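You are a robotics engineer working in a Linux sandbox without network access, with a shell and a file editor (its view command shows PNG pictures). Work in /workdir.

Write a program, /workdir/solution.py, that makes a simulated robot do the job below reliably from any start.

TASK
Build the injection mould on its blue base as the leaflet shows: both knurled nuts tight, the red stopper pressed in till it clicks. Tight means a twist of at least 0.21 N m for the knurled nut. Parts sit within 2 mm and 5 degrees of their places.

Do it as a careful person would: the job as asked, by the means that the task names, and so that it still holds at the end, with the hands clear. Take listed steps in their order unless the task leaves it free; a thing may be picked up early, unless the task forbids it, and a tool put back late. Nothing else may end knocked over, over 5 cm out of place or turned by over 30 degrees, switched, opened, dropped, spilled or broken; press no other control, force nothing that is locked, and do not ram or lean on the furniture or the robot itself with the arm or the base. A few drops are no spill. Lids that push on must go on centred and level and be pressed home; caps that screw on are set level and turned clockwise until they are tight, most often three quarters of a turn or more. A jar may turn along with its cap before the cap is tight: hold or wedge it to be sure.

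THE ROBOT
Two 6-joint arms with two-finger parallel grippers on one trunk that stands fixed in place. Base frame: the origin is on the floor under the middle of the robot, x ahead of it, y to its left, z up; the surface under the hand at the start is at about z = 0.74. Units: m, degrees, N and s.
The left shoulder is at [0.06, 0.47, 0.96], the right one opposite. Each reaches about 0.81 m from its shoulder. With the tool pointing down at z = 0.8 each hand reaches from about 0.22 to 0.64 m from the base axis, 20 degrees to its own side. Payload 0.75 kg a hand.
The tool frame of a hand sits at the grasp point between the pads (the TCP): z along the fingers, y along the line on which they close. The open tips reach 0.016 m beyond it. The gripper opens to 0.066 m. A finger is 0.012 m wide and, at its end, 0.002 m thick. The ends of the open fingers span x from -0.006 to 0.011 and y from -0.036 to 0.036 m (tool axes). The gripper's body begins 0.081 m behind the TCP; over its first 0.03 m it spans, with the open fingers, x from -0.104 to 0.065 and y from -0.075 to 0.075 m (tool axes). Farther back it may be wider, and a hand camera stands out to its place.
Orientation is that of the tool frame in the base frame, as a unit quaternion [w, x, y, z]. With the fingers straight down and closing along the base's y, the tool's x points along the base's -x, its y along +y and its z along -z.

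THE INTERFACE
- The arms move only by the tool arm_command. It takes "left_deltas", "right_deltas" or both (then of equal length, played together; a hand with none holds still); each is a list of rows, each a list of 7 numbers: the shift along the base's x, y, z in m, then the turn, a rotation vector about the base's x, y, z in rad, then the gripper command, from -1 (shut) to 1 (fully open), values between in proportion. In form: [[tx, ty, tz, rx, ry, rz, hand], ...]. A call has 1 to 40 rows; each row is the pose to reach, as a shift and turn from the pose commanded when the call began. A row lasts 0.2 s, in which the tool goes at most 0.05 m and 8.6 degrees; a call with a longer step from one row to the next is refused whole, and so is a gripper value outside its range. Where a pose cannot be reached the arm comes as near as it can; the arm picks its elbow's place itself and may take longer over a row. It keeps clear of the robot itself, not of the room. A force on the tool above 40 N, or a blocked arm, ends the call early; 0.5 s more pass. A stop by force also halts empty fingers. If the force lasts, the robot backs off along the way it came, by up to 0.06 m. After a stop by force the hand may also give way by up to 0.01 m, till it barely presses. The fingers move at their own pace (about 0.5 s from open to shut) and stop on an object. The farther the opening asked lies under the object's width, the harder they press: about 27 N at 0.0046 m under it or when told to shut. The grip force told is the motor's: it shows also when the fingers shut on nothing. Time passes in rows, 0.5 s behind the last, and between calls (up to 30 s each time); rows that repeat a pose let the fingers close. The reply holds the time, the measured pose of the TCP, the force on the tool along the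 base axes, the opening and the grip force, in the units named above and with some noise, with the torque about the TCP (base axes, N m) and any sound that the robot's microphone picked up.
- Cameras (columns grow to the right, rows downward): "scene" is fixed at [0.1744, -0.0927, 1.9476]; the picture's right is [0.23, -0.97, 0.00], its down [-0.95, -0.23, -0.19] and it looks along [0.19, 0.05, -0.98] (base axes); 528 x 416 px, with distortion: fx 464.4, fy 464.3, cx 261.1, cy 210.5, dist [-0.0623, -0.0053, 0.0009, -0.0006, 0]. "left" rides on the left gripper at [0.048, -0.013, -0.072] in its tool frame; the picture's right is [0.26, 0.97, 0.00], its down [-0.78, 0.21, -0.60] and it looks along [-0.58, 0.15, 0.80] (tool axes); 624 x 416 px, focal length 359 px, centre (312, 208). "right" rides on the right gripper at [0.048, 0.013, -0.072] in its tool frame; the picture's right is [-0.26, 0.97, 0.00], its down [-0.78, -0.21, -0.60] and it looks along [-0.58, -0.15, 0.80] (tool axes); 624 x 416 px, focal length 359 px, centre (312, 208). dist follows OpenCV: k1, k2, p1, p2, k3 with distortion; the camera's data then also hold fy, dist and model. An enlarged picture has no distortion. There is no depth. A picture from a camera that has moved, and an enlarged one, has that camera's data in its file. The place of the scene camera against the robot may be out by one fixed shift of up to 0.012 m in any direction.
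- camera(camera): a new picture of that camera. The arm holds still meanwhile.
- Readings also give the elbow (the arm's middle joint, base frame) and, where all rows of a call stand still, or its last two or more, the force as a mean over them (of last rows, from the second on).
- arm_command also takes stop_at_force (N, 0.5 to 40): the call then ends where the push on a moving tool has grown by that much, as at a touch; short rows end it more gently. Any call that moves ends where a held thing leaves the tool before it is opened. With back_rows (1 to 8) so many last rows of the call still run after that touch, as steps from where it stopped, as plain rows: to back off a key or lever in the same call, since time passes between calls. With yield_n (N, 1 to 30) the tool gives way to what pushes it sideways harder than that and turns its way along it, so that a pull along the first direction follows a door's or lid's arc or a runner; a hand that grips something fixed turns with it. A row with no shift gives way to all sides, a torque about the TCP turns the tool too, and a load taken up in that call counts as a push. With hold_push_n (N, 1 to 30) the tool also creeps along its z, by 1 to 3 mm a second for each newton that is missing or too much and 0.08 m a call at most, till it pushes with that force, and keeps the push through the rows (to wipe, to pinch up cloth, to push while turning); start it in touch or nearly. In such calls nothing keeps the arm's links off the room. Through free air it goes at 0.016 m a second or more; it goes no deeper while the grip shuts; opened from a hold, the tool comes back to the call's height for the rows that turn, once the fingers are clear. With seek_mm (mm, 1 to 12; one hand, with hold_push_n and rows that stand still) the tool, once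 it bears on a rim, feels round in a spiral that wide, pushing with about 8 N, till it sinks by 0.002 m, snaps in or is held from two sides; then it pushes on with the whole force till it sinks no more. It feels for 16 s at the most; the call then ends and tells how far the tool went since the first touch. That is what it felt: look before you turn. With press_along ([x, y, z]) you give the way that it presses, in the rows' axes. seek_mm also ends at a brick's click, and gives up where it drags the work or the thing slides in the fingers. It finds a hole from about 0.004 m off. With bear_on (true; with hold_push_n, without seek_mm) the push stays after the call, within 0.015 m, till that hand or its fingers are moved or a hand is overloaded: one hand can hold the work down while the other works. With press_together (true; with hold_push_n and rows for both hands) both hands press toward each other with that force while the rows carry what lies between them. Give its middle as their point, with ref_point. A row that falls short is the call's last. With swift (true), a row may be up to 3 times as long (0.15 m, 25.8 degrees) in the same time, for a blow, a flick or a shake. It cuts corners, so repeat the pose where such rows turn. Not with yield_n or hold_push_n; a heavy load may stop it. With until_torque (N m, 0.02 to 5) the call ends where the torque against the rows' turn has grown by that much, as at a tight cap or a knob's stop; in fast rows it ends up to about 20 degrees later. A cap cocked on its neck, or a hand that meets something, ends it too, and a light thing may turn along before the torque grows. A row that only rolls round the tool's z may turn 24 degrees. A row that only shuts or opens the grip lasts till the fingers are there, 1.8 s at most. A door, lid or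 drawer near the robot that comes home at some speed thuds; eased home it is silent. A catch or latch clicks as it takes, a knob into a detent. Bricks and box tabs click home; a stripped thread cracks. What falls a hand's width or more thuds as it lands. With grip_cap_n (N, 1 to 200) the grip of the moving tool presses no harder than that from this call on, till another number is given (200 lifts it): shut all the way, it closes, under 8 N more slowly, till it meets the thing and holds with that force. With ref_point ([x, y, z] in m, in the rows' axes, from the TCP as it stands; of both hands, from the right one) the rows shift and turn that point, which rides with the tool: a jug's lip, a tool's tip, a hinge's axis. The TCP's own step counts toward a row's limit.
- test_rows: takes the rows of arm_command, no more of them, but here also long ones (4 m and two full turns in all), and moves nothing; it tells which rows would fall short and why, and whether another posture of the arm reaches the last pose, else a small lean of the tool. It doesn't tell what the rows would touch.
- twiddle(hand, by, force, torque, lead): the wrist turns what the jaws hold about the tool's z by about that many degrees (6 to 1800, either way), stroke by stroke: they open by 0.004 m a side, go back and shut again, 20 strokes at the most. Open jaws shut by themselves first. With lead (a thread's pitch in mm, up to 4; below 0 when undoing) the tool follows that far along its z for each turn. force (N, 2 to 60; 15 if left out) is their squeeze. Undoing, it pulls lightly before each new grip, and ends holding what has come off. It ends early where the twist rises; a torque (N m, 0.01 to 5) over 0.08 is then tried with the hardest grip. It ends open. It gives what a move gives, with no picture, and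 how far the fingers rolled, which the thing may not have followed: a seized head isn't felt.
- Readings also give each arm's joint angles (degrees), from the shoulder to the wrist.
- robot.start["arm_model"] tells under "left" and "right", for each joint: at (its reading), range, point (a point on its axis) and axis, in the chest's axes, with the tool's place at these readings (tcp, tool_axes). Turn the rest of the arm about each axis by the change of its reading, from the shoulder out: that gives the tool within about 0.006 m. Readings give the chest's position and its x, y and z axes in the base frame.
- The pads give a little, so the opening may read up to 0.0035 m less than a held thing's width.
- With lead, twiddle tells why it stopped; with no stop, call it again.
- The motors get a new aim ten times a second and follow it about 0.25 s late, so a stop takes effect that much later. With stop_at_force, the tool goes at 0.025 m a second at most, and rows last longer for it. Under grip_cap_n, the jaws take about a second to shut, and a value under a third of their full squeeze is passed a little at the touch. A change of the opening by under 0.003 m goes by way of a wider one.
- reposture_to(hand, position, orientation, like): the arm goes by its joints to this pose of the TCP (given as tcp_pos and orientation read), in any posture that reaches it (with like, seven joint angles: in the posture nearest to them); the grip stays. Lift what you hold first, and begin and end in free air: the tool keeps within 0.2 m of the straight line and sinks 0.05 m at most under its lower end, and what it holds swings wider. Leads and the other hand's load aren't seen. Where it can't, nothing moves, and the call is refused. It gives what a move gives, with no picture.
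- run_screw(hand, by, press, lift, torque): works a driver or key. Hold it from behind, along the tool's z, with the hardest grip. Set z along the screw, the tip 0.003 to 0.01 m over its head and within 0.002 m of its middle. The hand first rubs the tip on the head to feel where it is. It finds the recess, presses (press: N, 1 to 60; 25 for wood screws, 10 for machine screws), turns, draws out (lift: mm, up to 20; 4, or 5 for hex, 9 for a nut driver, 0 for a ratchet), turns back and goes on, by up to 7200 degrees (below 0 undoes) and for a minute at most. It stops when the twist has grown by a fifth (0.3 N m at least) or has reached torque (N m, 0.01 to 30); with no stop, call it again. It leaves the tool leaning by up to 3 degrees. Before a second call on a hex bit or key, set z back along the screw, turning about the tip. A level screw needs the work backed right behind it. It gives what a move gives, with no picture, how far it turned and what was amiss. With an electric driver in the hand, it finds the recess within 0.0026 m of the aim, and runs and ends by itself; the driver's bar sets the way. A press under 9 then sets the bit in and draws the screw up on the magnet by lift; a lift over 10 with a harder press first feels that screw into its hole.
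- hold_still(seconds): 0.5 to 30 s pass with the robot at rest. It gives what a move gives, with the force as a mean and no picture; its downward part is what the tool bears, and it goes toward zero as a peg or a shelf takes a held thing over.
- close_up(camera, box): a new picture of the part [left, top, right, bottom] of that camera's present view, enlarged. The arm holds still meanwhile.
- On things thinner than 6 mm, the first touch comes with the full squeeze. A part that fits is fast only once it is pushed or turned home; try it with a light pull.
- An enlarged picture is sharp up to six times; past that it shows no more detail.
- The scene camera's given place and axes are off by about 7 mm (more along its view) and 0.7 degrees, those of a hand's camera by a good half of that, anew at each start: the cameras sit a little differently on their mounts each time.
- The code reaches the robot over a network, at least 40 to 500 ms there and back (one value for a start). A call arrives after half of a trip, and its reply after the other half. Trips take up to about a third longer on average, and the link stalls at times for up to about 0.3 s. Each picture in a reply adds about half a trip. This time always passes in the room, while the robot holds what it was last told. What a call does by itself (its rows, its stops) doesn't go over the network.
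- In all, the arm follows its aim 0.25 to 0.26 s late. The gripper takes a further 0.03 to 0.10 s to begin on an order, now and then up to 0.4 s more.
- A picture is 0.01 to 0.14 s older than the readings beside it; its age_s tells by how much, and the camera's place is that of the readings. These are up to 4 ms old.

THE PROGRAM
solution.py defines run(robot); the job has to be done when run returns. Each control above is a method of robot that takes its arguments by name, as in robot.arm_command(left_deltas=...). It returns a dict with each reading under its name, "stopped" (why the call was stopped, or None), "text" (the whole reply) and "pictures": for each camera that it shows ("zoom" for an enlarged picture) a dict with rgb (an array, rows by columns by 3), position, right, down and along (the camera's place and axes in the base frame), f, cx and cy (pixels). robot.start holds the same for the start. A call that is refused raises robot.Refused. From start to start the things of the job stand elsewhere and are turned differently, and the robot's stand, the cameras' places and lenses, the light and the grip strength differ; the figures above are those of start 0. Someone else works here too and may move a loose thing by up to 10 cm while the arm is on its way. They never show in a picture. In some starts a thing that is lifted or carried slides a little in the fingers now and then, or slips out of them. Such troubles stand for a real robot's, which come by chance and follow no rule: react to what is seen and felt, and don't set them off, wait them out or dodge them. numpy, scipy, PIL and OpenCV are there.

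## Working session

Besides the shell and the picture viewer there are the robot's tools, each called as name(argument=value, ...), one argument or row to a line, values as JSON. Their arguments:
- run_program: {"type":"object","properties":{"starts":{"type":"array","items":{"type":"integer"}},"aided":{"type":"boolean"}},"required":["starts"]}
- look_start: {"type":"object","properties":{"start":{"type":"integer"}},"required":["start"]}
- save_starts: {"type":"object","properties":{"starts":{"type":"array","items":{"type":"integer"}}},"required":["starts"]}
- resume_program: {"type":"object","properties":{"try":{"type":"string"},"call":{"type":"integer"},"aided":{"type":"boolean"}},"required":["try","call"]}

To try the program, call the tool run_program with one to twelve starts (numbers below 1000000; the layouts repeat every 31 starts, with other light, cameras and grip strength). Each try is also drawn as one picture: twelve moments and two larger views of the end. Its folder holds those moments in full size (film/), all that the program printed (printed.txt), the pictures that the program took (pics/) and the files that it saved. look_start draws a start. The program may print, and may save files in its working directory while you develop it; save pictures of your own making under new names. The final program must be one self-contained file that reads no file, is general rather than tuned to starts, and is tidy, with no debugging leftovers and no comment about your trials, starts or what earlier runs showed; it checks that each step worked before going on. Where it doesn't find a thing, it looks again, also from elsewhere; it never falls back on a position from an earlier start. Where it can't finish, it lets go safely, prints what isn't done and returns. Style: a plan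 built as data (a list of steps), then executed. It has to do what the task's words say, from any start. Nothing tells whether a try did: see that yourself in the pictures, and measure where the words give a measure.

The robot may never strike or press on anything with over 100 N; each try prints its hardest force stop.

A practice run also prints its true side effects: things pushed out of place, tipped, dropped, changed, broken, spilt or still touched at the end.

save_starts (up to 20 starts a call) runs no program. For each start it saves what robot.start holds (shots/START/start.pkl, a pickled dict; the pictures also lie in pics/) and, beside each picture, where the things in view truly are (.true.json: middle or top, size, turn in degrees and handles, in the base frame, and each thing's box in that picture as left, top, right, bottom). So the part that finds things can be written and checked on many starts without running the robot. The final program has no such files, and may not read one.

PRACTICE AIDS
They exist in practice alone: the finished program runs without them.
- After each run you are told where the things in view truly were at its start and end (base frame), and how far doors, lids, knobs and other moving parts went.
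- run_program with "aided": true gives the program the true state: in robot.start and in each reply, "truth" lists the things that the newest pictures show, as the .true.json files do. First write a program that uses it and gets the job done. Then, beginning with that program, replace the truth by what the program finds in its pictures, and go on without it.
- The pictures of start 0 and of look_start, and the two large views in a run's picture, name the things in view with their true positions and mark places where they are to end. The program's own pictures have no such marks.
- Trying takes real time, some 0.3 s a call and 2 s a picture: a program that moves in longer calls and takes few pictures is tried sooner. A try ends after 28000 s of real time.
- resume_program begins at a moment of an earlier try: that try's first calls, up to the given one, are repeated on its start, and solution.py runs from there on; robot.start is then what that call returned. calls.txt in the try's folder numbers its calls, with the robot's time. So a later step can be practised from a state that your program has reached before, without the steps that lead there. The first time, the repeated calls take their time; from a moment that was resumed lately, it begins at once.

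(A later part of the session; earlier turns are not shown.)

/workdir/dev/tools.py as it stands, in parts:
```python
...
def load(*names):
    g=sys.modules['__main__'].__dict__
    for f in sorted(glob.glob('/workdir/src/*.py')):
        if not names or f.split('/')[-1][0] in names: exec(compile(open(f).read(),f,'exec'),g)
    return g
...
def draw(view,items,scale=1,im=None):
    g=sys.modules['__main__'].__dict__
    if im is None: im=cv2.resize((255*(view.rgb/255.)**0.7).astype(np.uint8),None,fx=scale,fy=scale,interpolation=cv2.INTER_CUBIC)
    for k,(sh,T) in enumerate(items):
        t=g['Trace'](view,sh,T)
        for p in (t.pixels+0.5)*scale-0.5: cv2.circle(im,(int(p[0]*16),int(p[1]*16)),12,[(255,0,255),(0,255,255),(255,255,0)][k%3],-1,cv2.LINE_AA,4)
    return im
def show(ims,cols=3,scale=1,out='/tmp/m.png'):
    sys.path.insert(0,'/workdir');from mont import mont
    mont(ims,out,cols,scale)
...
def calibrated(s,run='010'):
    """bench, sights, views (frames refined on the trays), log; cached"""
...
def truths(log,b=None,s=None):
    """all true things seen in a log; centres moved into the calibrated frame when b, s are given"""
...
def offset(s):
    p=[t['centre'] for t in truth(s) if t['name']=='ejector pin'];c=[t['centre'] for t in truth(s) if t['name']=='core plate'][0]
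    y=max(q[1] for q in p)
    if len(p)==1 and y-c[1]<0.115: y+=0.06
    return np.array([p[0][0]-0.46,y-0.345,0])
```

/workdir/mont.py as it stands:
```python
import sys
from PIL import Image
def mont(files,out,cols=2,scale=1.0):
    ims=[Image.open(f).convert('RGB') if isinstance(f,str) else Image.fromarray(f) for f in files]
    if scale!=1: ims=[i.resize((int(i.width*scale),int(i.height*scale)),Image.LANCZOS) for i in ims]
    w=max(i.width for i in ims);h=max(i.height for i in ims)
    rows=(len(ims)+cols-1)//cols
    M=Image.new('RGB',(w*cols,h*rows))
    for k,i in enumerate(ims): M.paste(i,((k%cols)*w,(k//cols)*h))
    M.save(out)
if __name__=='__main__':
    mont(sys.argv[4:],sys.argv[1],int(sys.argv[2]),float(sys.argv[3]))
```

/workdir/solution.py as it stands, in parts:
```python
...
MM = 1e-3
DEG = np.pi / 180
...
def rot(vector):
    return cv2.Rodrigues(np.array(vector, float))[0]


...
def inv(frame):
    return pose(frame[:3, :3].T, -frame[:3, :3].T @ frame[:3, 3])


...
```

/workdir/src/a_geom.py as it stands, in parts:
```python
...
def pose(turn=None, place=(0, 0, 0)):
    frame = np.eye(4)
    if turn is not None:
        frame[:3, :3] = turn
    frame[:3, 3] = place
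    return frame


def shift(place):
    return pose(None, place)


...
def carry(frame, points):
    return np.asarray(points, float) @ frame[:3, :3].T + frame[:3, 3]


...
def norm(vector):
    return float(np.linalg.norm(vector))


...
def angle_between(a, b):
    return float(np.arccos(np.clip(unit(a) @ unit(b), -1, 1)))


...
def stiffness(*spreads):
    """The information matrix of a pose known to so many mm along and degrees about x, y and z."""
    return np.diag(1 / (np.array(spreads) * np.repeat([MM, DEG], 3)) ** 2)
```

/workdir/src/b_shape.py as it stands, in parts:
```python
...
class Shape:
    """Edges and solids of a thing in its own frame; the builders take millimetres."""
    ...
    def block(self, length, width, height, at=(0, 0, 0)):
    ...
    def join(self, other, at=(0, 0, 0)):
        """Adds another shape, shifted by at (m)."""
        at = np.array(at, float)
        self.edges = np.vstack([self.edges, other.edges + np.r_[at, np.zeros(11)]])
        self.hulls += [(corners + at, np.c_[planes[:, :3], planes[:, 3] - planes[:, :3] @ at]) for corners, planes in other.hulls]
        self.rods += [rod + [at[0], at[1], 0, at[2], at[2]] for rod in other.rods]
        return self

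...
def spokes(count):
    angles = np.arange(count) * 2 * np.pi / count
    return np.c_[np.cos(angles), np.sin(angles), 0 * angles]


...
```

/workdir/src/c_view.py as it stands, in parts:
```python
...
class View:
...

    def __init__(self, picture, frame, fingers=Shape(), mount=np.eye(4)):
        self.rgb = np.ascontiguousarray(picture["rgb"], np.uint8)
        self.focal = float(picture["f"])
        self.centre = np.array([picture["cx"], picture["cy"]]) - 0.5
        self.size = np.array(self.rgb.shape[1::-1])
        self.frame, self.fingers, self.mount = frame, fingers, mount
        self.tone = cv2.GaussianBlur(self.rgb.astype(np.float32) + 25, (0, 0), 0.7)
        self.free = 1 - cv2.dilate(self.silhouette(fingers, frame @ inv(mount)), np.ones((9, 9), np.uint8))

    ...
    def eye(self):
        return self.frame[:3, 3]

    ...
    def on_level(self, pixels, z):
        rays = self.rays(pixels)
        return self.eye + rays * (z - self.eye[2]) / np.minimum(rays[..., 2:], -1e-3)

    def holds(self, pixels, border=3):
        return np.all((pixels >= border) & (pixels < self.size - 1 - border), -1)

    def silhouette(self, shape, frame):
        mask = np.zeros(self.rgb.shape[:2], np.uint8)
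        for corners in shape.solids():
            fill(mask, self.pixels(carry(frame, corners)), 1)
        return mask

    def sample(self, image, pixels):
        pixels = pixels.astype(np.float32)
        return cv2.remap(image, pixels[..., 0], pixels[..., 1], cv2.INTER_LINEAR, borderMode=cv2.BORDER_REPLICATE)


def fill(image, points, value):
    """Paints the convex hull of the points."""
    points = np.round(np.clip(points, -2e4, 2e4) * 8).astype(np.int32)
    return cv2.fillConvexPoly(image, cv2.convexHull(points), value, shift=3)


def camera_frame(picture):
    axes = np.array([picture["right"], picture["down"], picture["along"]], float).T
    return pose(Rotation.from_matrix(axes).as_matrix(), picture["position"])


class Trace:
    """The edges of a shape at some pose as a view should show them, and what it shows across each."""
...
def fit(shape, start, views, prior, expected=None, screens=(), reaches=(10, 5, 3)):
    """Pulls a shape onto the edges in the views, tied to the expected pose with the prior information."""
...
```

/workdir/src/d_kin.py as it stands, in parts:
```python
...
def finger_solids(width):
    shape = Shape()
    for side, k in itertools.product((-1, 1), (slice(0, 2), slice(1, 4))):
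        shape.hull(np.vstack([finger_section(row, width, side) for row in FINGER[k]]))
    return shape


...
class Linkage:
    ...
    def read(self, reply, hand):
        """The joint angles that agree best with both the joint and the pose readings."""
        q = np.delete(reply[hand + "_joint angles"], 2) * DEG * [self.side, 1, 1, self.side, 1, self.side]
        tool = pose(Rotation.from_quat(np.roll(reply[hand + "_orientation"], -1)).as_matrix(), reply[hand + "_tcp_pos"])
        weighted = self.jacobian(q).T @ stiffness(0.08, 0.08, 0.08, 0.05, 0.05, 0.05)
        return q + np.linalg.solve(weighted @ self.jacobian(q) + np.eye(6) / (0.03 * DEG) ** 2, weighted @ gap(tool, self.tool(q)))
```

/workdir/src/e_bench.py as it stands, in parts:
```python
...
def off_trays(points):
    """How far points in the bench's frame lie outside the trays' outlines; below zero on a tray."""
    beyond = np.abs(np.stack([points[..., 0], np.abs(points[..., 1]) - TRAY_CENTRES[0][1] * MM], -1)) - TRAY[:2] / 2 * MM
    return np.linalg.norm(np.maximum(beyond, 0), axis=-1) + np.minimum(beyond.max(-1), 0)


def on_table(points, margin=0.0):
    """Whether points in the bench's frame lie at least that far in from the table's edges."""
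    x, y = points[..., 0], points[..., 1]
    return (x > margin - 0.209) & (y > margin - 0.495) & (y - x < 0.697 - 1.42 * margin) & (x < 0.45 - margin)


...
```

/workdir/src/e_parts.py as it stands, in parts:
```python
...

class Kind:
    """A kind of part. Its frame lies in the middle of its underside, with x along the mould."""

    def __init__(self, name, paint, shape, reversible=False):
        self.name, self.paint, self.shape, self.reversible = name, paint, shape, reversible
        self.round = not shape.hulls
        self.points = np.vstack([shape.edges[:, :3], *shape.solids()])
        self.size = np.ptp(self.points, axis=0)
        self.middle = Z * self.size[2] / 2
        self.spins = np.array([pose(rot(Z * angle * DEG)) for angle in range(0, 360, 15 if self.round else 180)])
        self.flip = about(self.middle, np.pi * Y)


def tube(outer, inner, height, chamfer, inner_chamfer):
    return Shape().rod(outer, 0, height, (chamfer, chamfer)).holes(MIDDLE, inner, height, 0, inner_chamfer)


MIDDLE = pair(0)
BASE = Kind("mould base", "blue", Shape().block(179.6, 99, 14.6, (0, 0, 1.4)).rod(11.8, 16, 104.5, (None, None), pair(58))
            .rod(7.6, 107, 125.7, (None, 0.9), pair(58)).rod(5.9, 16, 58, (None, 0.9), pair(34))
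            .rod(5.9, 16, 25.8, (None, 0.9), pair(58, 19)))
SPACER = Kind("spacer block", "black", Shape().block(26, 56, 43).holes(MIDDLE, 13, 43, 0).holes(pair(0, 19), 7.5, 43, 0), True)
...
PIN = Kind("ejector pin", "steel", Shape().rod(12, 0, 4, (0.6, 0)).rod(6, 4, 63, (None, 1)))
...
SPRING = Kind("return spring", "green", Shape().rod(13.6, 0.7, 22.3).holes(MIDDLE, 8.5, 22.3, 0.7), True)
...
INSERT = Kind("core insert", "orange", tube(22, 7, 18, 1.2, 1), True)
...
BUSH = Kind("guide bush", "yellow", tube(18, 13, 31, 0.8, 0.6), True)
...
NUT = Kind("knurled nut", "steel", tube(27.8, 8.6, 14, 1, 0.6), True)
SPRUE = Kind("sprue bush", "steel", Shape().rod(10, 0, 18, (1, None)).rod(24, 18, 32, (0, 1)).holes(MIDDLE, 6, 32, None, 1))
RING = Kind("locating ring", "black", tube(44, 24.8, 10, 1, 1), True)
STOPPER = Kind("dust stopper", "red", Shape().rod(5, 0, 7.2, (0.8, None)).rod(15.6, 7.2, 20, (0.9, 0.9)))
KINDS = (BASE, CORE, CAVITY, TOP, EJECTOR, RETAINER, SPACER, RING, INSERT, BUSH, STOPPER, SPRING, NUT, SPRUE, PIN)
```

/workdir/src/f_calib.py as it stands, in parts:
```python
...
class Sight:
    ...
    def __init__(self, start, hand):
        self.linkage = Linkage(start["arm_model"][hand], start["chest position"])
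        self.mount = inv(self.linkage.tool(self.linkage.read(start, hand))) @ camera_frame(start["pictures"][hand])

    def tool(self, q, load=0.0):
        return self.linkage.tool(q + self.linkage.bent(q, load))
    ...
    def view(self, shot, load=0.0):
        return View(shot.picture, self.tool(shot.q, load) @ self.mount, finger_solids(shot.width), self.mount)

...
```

```bash
cd /workdir && python3 - <<'E'
s=open('src/e_parts.py').read()
a=s.index("class Kind");b=s.index("def tube")
s=s[:a]+'''class Kind:
    """A kind of part. Its frame lies in its middle, with x along the mould and z up."""

    def __init__(self, name, paint, shape, reversible=False):
        self.name, self.paint, self.reversible, self.round = name, paint, reversible, not shape.hulls
        heights = shape.edges[:, 2]
        self.shape = Shape().join(shape, -Z * (heights.min() + heights.max()) / 2)
        self.points = np.vstack([self.shape.edges[:, :3], *self.shape.solids()])
        self.size = np.ptp(self.points, axis=0)
        spins = [rot(Z * angle * DEG) for angle in range(0, 360, 15 if self.round else 180)]
        self.spins = np.array([pose(turn) for turn in spins])

    def resting(self, turn, place):
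        """The pose with that turn in which the part's lowest point is level with the place."""
        return pose(turn, place - Z * (self.points @ turn[2]).min())


'''+s[b:]
s=s.replace('BASE = Kind("mould base", "blue", Shape().block(179.6, 99, 14.6, (0, 0, 1.4))','BASE = Kind("mould base", "blue", Shape().block(179.6, 99, 14.7, (0, 0, 1.3))')
open('src/e_parts.py','w').write(s)
E
cat > src/g_find.py <<'E'


# ---------------------------------------------------------------- finding parts

# Log ratios of red to green and of green to blue, against the table's.
HUES = {"blue": (-0.3, -0.47), "red": (0.81, 0.08), "orange": (0.47, 0.34), "yellow": (0.17, 0.58), "green": (-0.57, 0.39)}


class Relief:
    """The height of the highest thing over each square of a grid on the table."""

    STEP, CORNER, CELLS = 1.5 * MM, np.array([0.0, -0.8]), (700, 1100)

    def __init__(self, things):
        self.heights = np.full(self.CELLS, TABLE, np.float32)
        solids = [carry(frame, corners) for shape, frame in things for corners in shape.solids()]
        for corners in sorted(solids, key=lambda c: c[:, 2].max()):
            fill(self.heights, ((corners[:, :2] - self.CORNER) / self.STEP)[:, ::-1], float(corners[:, 2].max()))
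        self.grown = {0: self.heights}

    def under(self, points, margin=0):
        """The greatest height within margin (mm) of each point."""
        if margin not in self.grown:
            across = 2 * round(margin * MM / self.STEP) + 1
            self.grown[margin] = cv2.dilate(self.heights, cv2.getStructuringElement(cv2.MORPH_ELLIPSE, (across, across)))
        cells = np.clip(((points[..., :2] - self.CORNER) / self.STEP + 0.5).astype(int), 0, np.subtract(self.CELLS, 1))
        return self.grown[margin][cells[..., 0], cells[..., 1]]

    def clearance(self, frames, points, margin):
        """How far the points, carried by each of the frames, could sink before they touch."""
        points = points @ np.swapaxes(frames[..., :3, :3], -1, -2) + frames[..., None, :3, 3]
        return (points[..., 2] - self.under(points, margin)).min(-1)


def table_colour(views, bench):
    samples = []
    for view in views:
        pixels = np.argwhere(view.free[::8, ::8] > 0)[:, ::-1] * 8
        points = carry(inv(bench), view.on_level(pixels, TABLE))
        bare = pixels[on_table(points, 0.01) & (off_trays(points) > 0.01) & (points[:, 0] < 0.21)]
        samples.append(view.tone[bare[:, 1], bare[:, 0]])
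    return np.median(np.vstack(samples), 0)


def painted(view, paint):
    """Which pixels have that paint."""
    if paint not in view.masks:
        red, green, blue = cv2.split(np.log((cv2.blur(view.tone, (3, 3)) - 15) / (view.white - 15)).astype(np.float32))
        a, b, light = red - green, green - blue, (red + green + blue) / 3
        if paint in HUES:
            x, y = np.divide(HUES[paint], norm(HUES[paint]) ** 2)
            mask = (a * x + b * y > 0.45) & (np.abs(b * x - a * y) < 0.3 * (a * x + b * y)) & ((paint != "green") | (b > 0.235))
        else:
            grey = (np.abs(a) < 0.12) & (np.abs(b + 0.03) < 0.1)
            mask = grey & (light < -0.5 if paint == "black" else (light > -0.9) & ((b < -0.035) | (np.abs(light + 0.02) > 0.2)))
        view.masks[paint] = cv2.morphologyEx(mask.astype(np.uint8), cv2.MORPH_OPEN, np.ones((3, 3), np.uint8))
    return view.masks[paint]


class Search:
    """Looks through some views for parts, other than the things that are known already."""

    def __init__(self, views, bench, ground, known):
        self.views, self.screens = views, []
        self.open = [view.free.copy() for view in views]
        local = np.stack(np.mgrid[-0.23:0.34:0.002, -0.52:0.68:0.002, 0:1], -1)[:, :, 0]
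        self.allowed = on_table(local, -0.003)
        self.floor = carry(bench, local)
        self.floor[..., 2] = ground.under(self.floor)
        self.ground = ground
        for shape, frame in known:
            self.explain(shape, frame)

    def explain(self, shape, frame):
        self.screens.append((shape, frame))
        for view, mask in zip(self.views, self.open):
            mask[cv2.dilate(view.silhouette(shape, frame), np.ones((5, 5), np.uint8)) > 0] = 0

    def candidates(self, kind, count):
        """The places where the views agree most on a patch of the part's paint."""
        points = self.floor + Z * min(0.8 * kind.size[2], 0.016 if kind is BASE else 0.022)
        votes, seen = np.zeros((2, *points.shape[:2]), np.float32)
        for view, mask in zip(self.views, self.open):
            pixels = view.pixels(points)
            valid = view.holds(pixels) * view.sample(mask, pixels)
            votes += valid * view.sample(painted(view, kind.paint), pixels)
            seen += valid
        share, spread = self.allowed * votes / (seen + 0.5), kind.size[:2].min() / 0.002 * 0.35
        merit = cv2.GaussianBlur(share, (0, 0), spread) - 0.7 * cv2.GaussianBlur(share, (0, 0), 3 * spread)
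        for _ in range(count):
            best = np.unravel_index(merit.argmax(), merit.shape)
            if merit[best] < 0.06:
                return
            place = self.floor[best]
            for _ in range(3):
                near = np.linalg.norm((self.floor - place)[..., :2], axis=2) < 0.6 * kind.size.max()
                place = np.average(self.floor[near], 0, share[near] ** 2 + 1e-6)
                merit[near] = 0
            yield place

    def best_at(self, kind, place):
        """The merit and pose of the likeliest way in which the part lies about that place."""
        views = clearest(self.views, self.open, place + 0.01 * Z, kind.size.max() / 2)
        screens = [(shape, frame) for shape, frame in self.screens if norm((frame[:3, 3] - place)[:2]) < 0.12]
        return likeliest_pose(kind, place, views, self.ground, screens) if views else (0.0, None)

    def find(self, kinds):
        """A pose for as many of the kinds as can be made out, with the kind and the merit of each."""
        found, wanted = [], sorted(kinds, key=KINDS.index)
        while wanted:
            rivals = [kind for kind in wanted if kind.paint == wanted[0].paint and kind.size[:2].max() > 0.78 * wanted[0].size[:2].max()]
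            wanted = [kind for kind in wanted if kind not in rivals]
            options = []
            for place in self.candidates(rivals[0], len(rivals) + 4):
                options += [(*self.best_at(kind, place), kind) for kind in dict.fromkeys(rivals)]
                if len(distinct(options, rivals, SURE)) == len(rivals):
                    break
            for merit, frame, kind in distinct(options, rivals, LIKELY):
                found.append((kind, frame, merit))
                self.explain(kind.shape, frame)
        return found


SURE, LIKELY = 0.55, 0.36


def distinct(options, kinds, least):
    """The best options, one for each of the kinds and no two at one place."""
    chosen, kinds = [], list(kinds)
    for merit, frame, kind in sorted(options, key=lambda option: -option[0]):
        if merit > least and kind in kinds and all(norm(frame[:3, 3] - other[:3, 3]) > 0.9 * kind.size[:2].min() for _, other, _ in chosen):
            chosen.append((merit, frame, kind))
            kinds.remove(kind)
    return chosen


def clearest(views, masks, place, radius, count=4):
    """The views that show most of what lies around a place, and show it largest."""
    def worth(k):
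        pixels = views[k].pixels(place + radius * np.vstack([spokes(8), 0.4 * spokes(8)]))[None]
        shown = np.mean(views[k].holds(pixels) * views[k].sample(masks[k], pixels))
        return (shown - 0.3) * (views[k].focal / norm(views[k].eye - place)) ** 0.5
    return [views[k] for k in sorted(range(len(views)), key=worth, reverse=True)[:count] if worth(k) > 0]


def overlap(kind, frame, views):
    """How well the part's silhouettes and the patches of its paint cover each other."""
    both = either = 0
    for view in views:
        inside = view.silhouette(kind.shape, frame)
        rim = 2 * int(0.005 * view.focal / norm(view.eye - frame[:3, 3])) + 1
        paint = painted(view, kind.paint) & cv2.dilate(inside, np.ones((rim, rim), np.uint8))
        both += cv2.countNonZero(inside & paint & view.free)
        either += cv2.countNonZero((inside | paint) & view.free)
    return both / max(either, 1)


def merit_of(kind, found, views):
    return found.score * (0.3 + 0.7 * min(1, overlap(kind, found.frame, views) / (0.8 if kind.paint in HUES else 0.55)))


def lies(kind):
    """The turns in which a part may rest on a level face, in groups, upright first."""
    yaws = [rot(Z * angle * DEG) for angle in range(0, 180, 20 if kind.size[0] > 0.08 else 30)]
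    upright = [np.eye(3)] if kind.round else yaws
    yield upright
    if kind.size[0] < 0.08:
        tips = [Y * 90] + ([] if kind.reversible else [-Y * 90]) + ([] if kind.round else [X * 90])
        yield [yaw @ rot(tip * DEG) for tip in tips for yaw in yaws]
    if not kind.reversible and kind is not BASE:
        yield [turn @ rot(np.pi * X) for turn in upright]


def likeliest_pose(kind, place, views, ground, screens):
    scale = np.mean([view.focal / norm(view.eye - place) for view in views])
    wide = int(np.clip(0.2 * kind.size.max() * scale, 8, 30))

    def settled(guesses, prior):
        rough = sorted((fit(kind.shape, guess, views[:3], prior, None, screens, (wide, wide * 2 // 3)) for guess in guesses), key=lambda f: -f.score)
        fine = [fit(kind.shape, f.frame, views, prior, None, screens, (wide * 2 // 3, 5, 3)) for f in rough[:2 + len(rough) // 6]]
        return max(((merit_of(kind, f, views), f.frame) for f in fine), key=lambda option: option[0])

    levels = np.unique(ground.under(place + np.vstack([0 * X, spokes(12)]) * (kind.size.max() / 2 + 0.004)))
    best = (0.0, None)
    for rank, turns in enumerate(lies(kind)):
        if best[0] < 0.68:
            merit, frame = settled([kind.resting(turn, np.r_[place[:2], level]) for turn in turns
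                                    for level in (levels if len(turns) == 1 else [ground.under(place)])], stiffness(30, 30, 0.7, 1, 1, 40))
            best = max(best, (merit - 0.02 * rank, frame), key=lambda option: option[0])
    if best[0] > 0.15 and (len(levels) > 1 or best[0] < 0.68):
        guesses = [best[1]]
        if kind.size[0] < 0.08:
            turn = np.eye(3) if kind.round else best[1][:3, :3]
            guesses += [kind.resting(rot(way * (35 if kind.round else 25) * DEG) @ turn, np.r_[place[:2], levels[0]]) for way in spokes(8)]
        merit, frame = settled(guesses, stiffness(30, 30, 5, 25, 25, 40))
        best = max(best, (merit - 0.04, frame), key=lambda option: option[0])
    return best
E
python3 - <<'E'
s=open('/workdir/src/c_view.py').read()
s=s.replace("mount=np.eye(4)):\n","mount=np.eye(4), white=None):\n").replace("        self.frame, self.fingers, self.mount = frame, fingers, mount\n","        self.frame, self.fingers, self.mount, self.white, self.masks = frame, fingers, mount, white, {}\n")
s=s.replace('''            fill(mask, self.pixels(carry(frame, corners)), 1)
''','''            corners = carry(frame, corners)
            depths = (corners - self.eye) @ self.frame[:3, 2] - 0.012
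            front, back = depths > 0, depths <= 0
            if front.any():
                share = (depths[front, None] / (depths[front, None] - depths[back]))[..., None]
                cuts = corners[front, None] * (1 - share) + corners[back] * share
                fill(mask, self.pixels(np.vstack([corners[front], cuts.reshape(-1, 3)])), 1)
''')
open('/workdir/src/c_view.py','w').write(s)
s=open('/workdir/src/f_calib.py').read()
s=s.replace("finger_solids(shot.width), self.mount)","finger_solids(shot.width), self.mount, self.white)").replace('''camera_frame(start["pictures"][hand])
''','''camera_frame(start["pictures"][hand])
        self.white = None  # the table's colour in this camera
''')
s+='''

def find_leaflet(views, bench):
    guesses = [bench @ shift((0.23, y, 0)) for y in np.arange(-0.11, 0.09, 0.02)]
    return max((fit(LEAFLET, guess, views, stiffness(15, 15, 0.5, 0.1, 0.5, 3), reaches=(16, 8, 4)) for guess in guesses),
               key=lambda f: f.score).frame
'''
open('/workdir/src/f_calib.py','w').write(s)
E
cat > dev/findtest.py <<'E'
import sys;sys.path.insert(0,'dev')
from tools import *
load();run=sys.argv[1]
for s in map(int,sys.argv[2:]):
    b,S,V,log=calibrated(s,run);T=truths(log,b,s);t0=time.time();n=len(V)//2
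    for own in (V[:n],V[n:]):
        w=table_colour(own,b)
        for v in own: v.white=w
    se=Search(V,b,Relief([(TRAYS,b)]),[(LEAFLET,find_leaflet(V,b))])
    kinds=[k for k in KINDS if k is not PIN]+[SPACER,SPRING,INSERT,BUSH,NUT]
    F=se.find(kinds);out=[];ims=[]
    for k,f,m in F:
        kinds.remove(k);c=[t for t in T if t['name']==k.name and norm(t['c']-f[:3,3])<.03];tilt=angle_between(f[:3,2],Z)/DEG
        if k.reversible: tilt=min(tilt,180-tilt)
        t=min(c,key=lambda t:norm(t['c']-f[:3,3])) if c else None
        e=norm(t['c']-f[:3,3])/MM if t else -1
        if m<.55 or e>3.5 or (t and abs(tilt-t['tilt'])>5) or (not t and (tilt>5 or k not in(NUT,STOPPER,RING,SPRUE))): out.append('%s m%.2f e%.1f tilt %d/%s'%(k.name,m,e,tilt,t and t['tilt']))
        for v in clearest(V,[v.free for v in V],f[:3,3],k.size.max()/2)[:1]:
            r=k.size.max()*.8*v.focal/norm(v.eye-f[:3,3]);sc=48/r;p=(v.pixels(f[:3,3])+.5)*sc
            im=cv2.getRectSubPix(cv2.resize(v.rgb,None,fx=sc,fy=sc),(96,96),tuple(p))
            for q in (Trace(v,k.shape,f).pixels[::2]+.5)*sc-p+47.5: im[int(np.clip(q[1],0,95)),int(np.clip(q[0],0,95))]=(255,0,255)
            cv2.putText(im,'%d %.2f %d'%(s,m,tilt),(0,10),0,.38,(0,255,255));ims.append(im)
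    print(s,'%.0fs'%(time.time()-t0),'MISSING '*bool(kinds),[k.name for k in kinds],' | '.join(out),flush=True)
    show(ims,19,1,f'/tmp/f{s:02d}.png');pickle.dump([(k.name,f,m) for k,f,m in F],open(f'runs/{run}_start{s}/found.pkl','wb'))
E
export OMP_NUM_THREADS=1; (python3 dev/findtest.py 010 0 1 2 3 4 5 & python3 dev/findtest.py 010 6 7 8 9 10 11; wait); python3 mont.py /tmp/m.png 1 1 /tmp/f??.png
```

```text
0 16s MISSING  ['locating ring', 'knurled nut'] top plate m0.77 e5.3 tilt 0/0 | mould base m0.58 e5.3 tilt 0/0 | cavity plate m0.70 e4.9 tilt 0/0 | guide bush m0.67 e5.4 tilt 89/90 | guide bush m0.63 e5.4 tilt 1/0 | sprue bush m0.62 e5.4 tilt 45/45
6 18s  [] locating ring m0.58 e4.8 tilt 0/0 | spacer block m0.51 e0.6 tilt 0/0 | spacer block m0.46 e5.6 tilt 12/0 | guide bush m0.54 e2.0 tilt 0/0 | guide bush m0.52 e1.4 tilt 2/0 | sprue bush m0.53 e1.9 tilt 1/0
1 12s  [] return spring m0.52 e0.7 tilt 0/0
7 14s  [] locating ring m0.52 e1.8 tilt 5/0
2 13s MISSING  ['sprue bush'] locating ring m0.49 e-1.0 tilt 17/None | guide bush m0.53 e1.0 tilt 1/0 | return spring m0.53 e0.9 tilt 0/0
8 14s  [] locating ring m0.38 e11.7 tilt 0/0 | guide bush m0.54 e0.8 tilt 1/0 | sprue bush m0.56 e4.5 tilt 15/0 | knurled nut m0.54 e1.1 tilt 20/24
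3 12s MISSING  ['sprue bush', 'spacer block'] return spring m0.54 e1.1 tilt 0/0 | knurled nut m0.39 e-1.0 tilt 89/None
9 11s MISSING  ['knurled nut', 'knurled nut'] sprue bush m0.39 e-1.0 tilt 48/None
4 14s MISSING  ['knurled nut'] spacer block m0.39 e15.4 tilt 36/0 | knurled nut m0.57 e-1.0 tilt 25/None | sprue bush m0.38 e-1.0 tilt 81/None
10 11s MISSING  ['sprue bush', 'knurled nut'] locating ring m0.49 e4.5 tilt 13/0 | dust stopper m0.69 e-1.0 tilt 90/None
11 10s MISSING  ['sprue bush'] guide bush m0.56 e1.1 tilt 49/90 | knurled nut m0.54 e-1.0 tilt 18/None
5 14s MISSING  ['spacer block'] spacer block m0.64 e4.2 tilt 0/0 | locating ring m0.53 e-1.0 tilt 0/None | guide bush m0.53 e1.2 tilt 1/0 | guide bush m0.52 e0.8 tilt 0/0 | return spring m0.53 e0.6 tilt 0/0 | knurled nut m0.44 e-1.0 tilt 89/None
```

View /tmp/m.png

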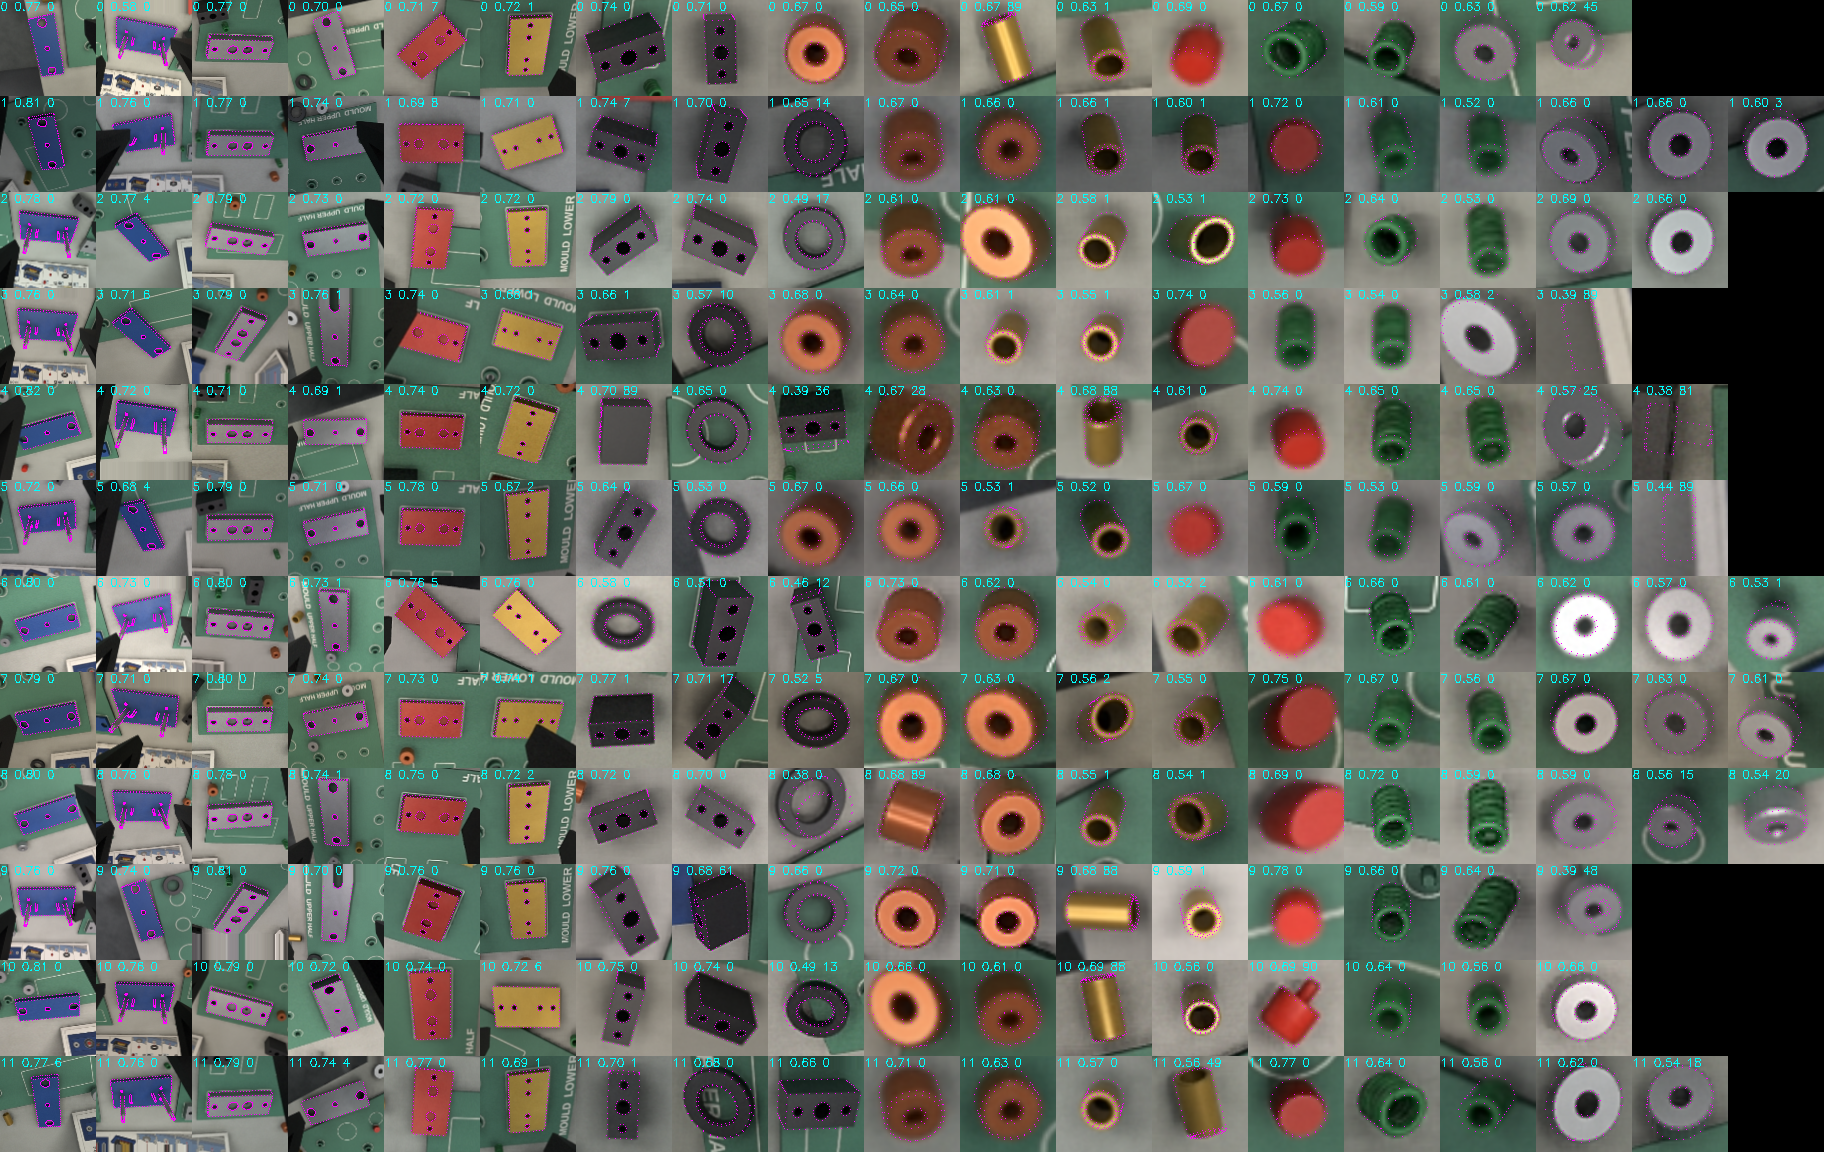

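```bash
cd /workdir && cat > /tmp/a.py <<'E'
import sys;sys.path.insert(0,'dev')
from tools import *
load();ims=[]
print([tuple((offset(s)[:2]/MM).round().astype(int).tolist()) for s in range(31)])
for s in (0,3,4,9,10,11):
    b,S,V,log=calibrated(s)
    for own in (V[:8],V[8:]):
        w=table_colour(own,b)
        for v in own: v.white=w
    for v in (V[9],V[12]):
        im=draw(v,[]);m=painted(v,'steel')>0;im2=im.copy();im2[m]=(255,0,255);ims+=[im[:,100:520],im2[:,100:520]]
show(ims,6,.75)
E
python3 /tmp/a.py
```

```text
[(-5, -2), (0, 0), (50, 0), (0, 0), (50, -100), (0, -50), (0, -50), (0, -100), (0, 0), (50, 0), (50, 50), (0, 0), (0, 0), (0, 0), (0, 100), (-50, 50), (50, 50), (-50, -100), (50, 50), (50, -50), (50, -50), (-50, 50), (0, 0), (-50, -50), (0, 100), (0, -50), (50, 50), (50, 50), (50, 100), (0, 100), (50, 50)]
```

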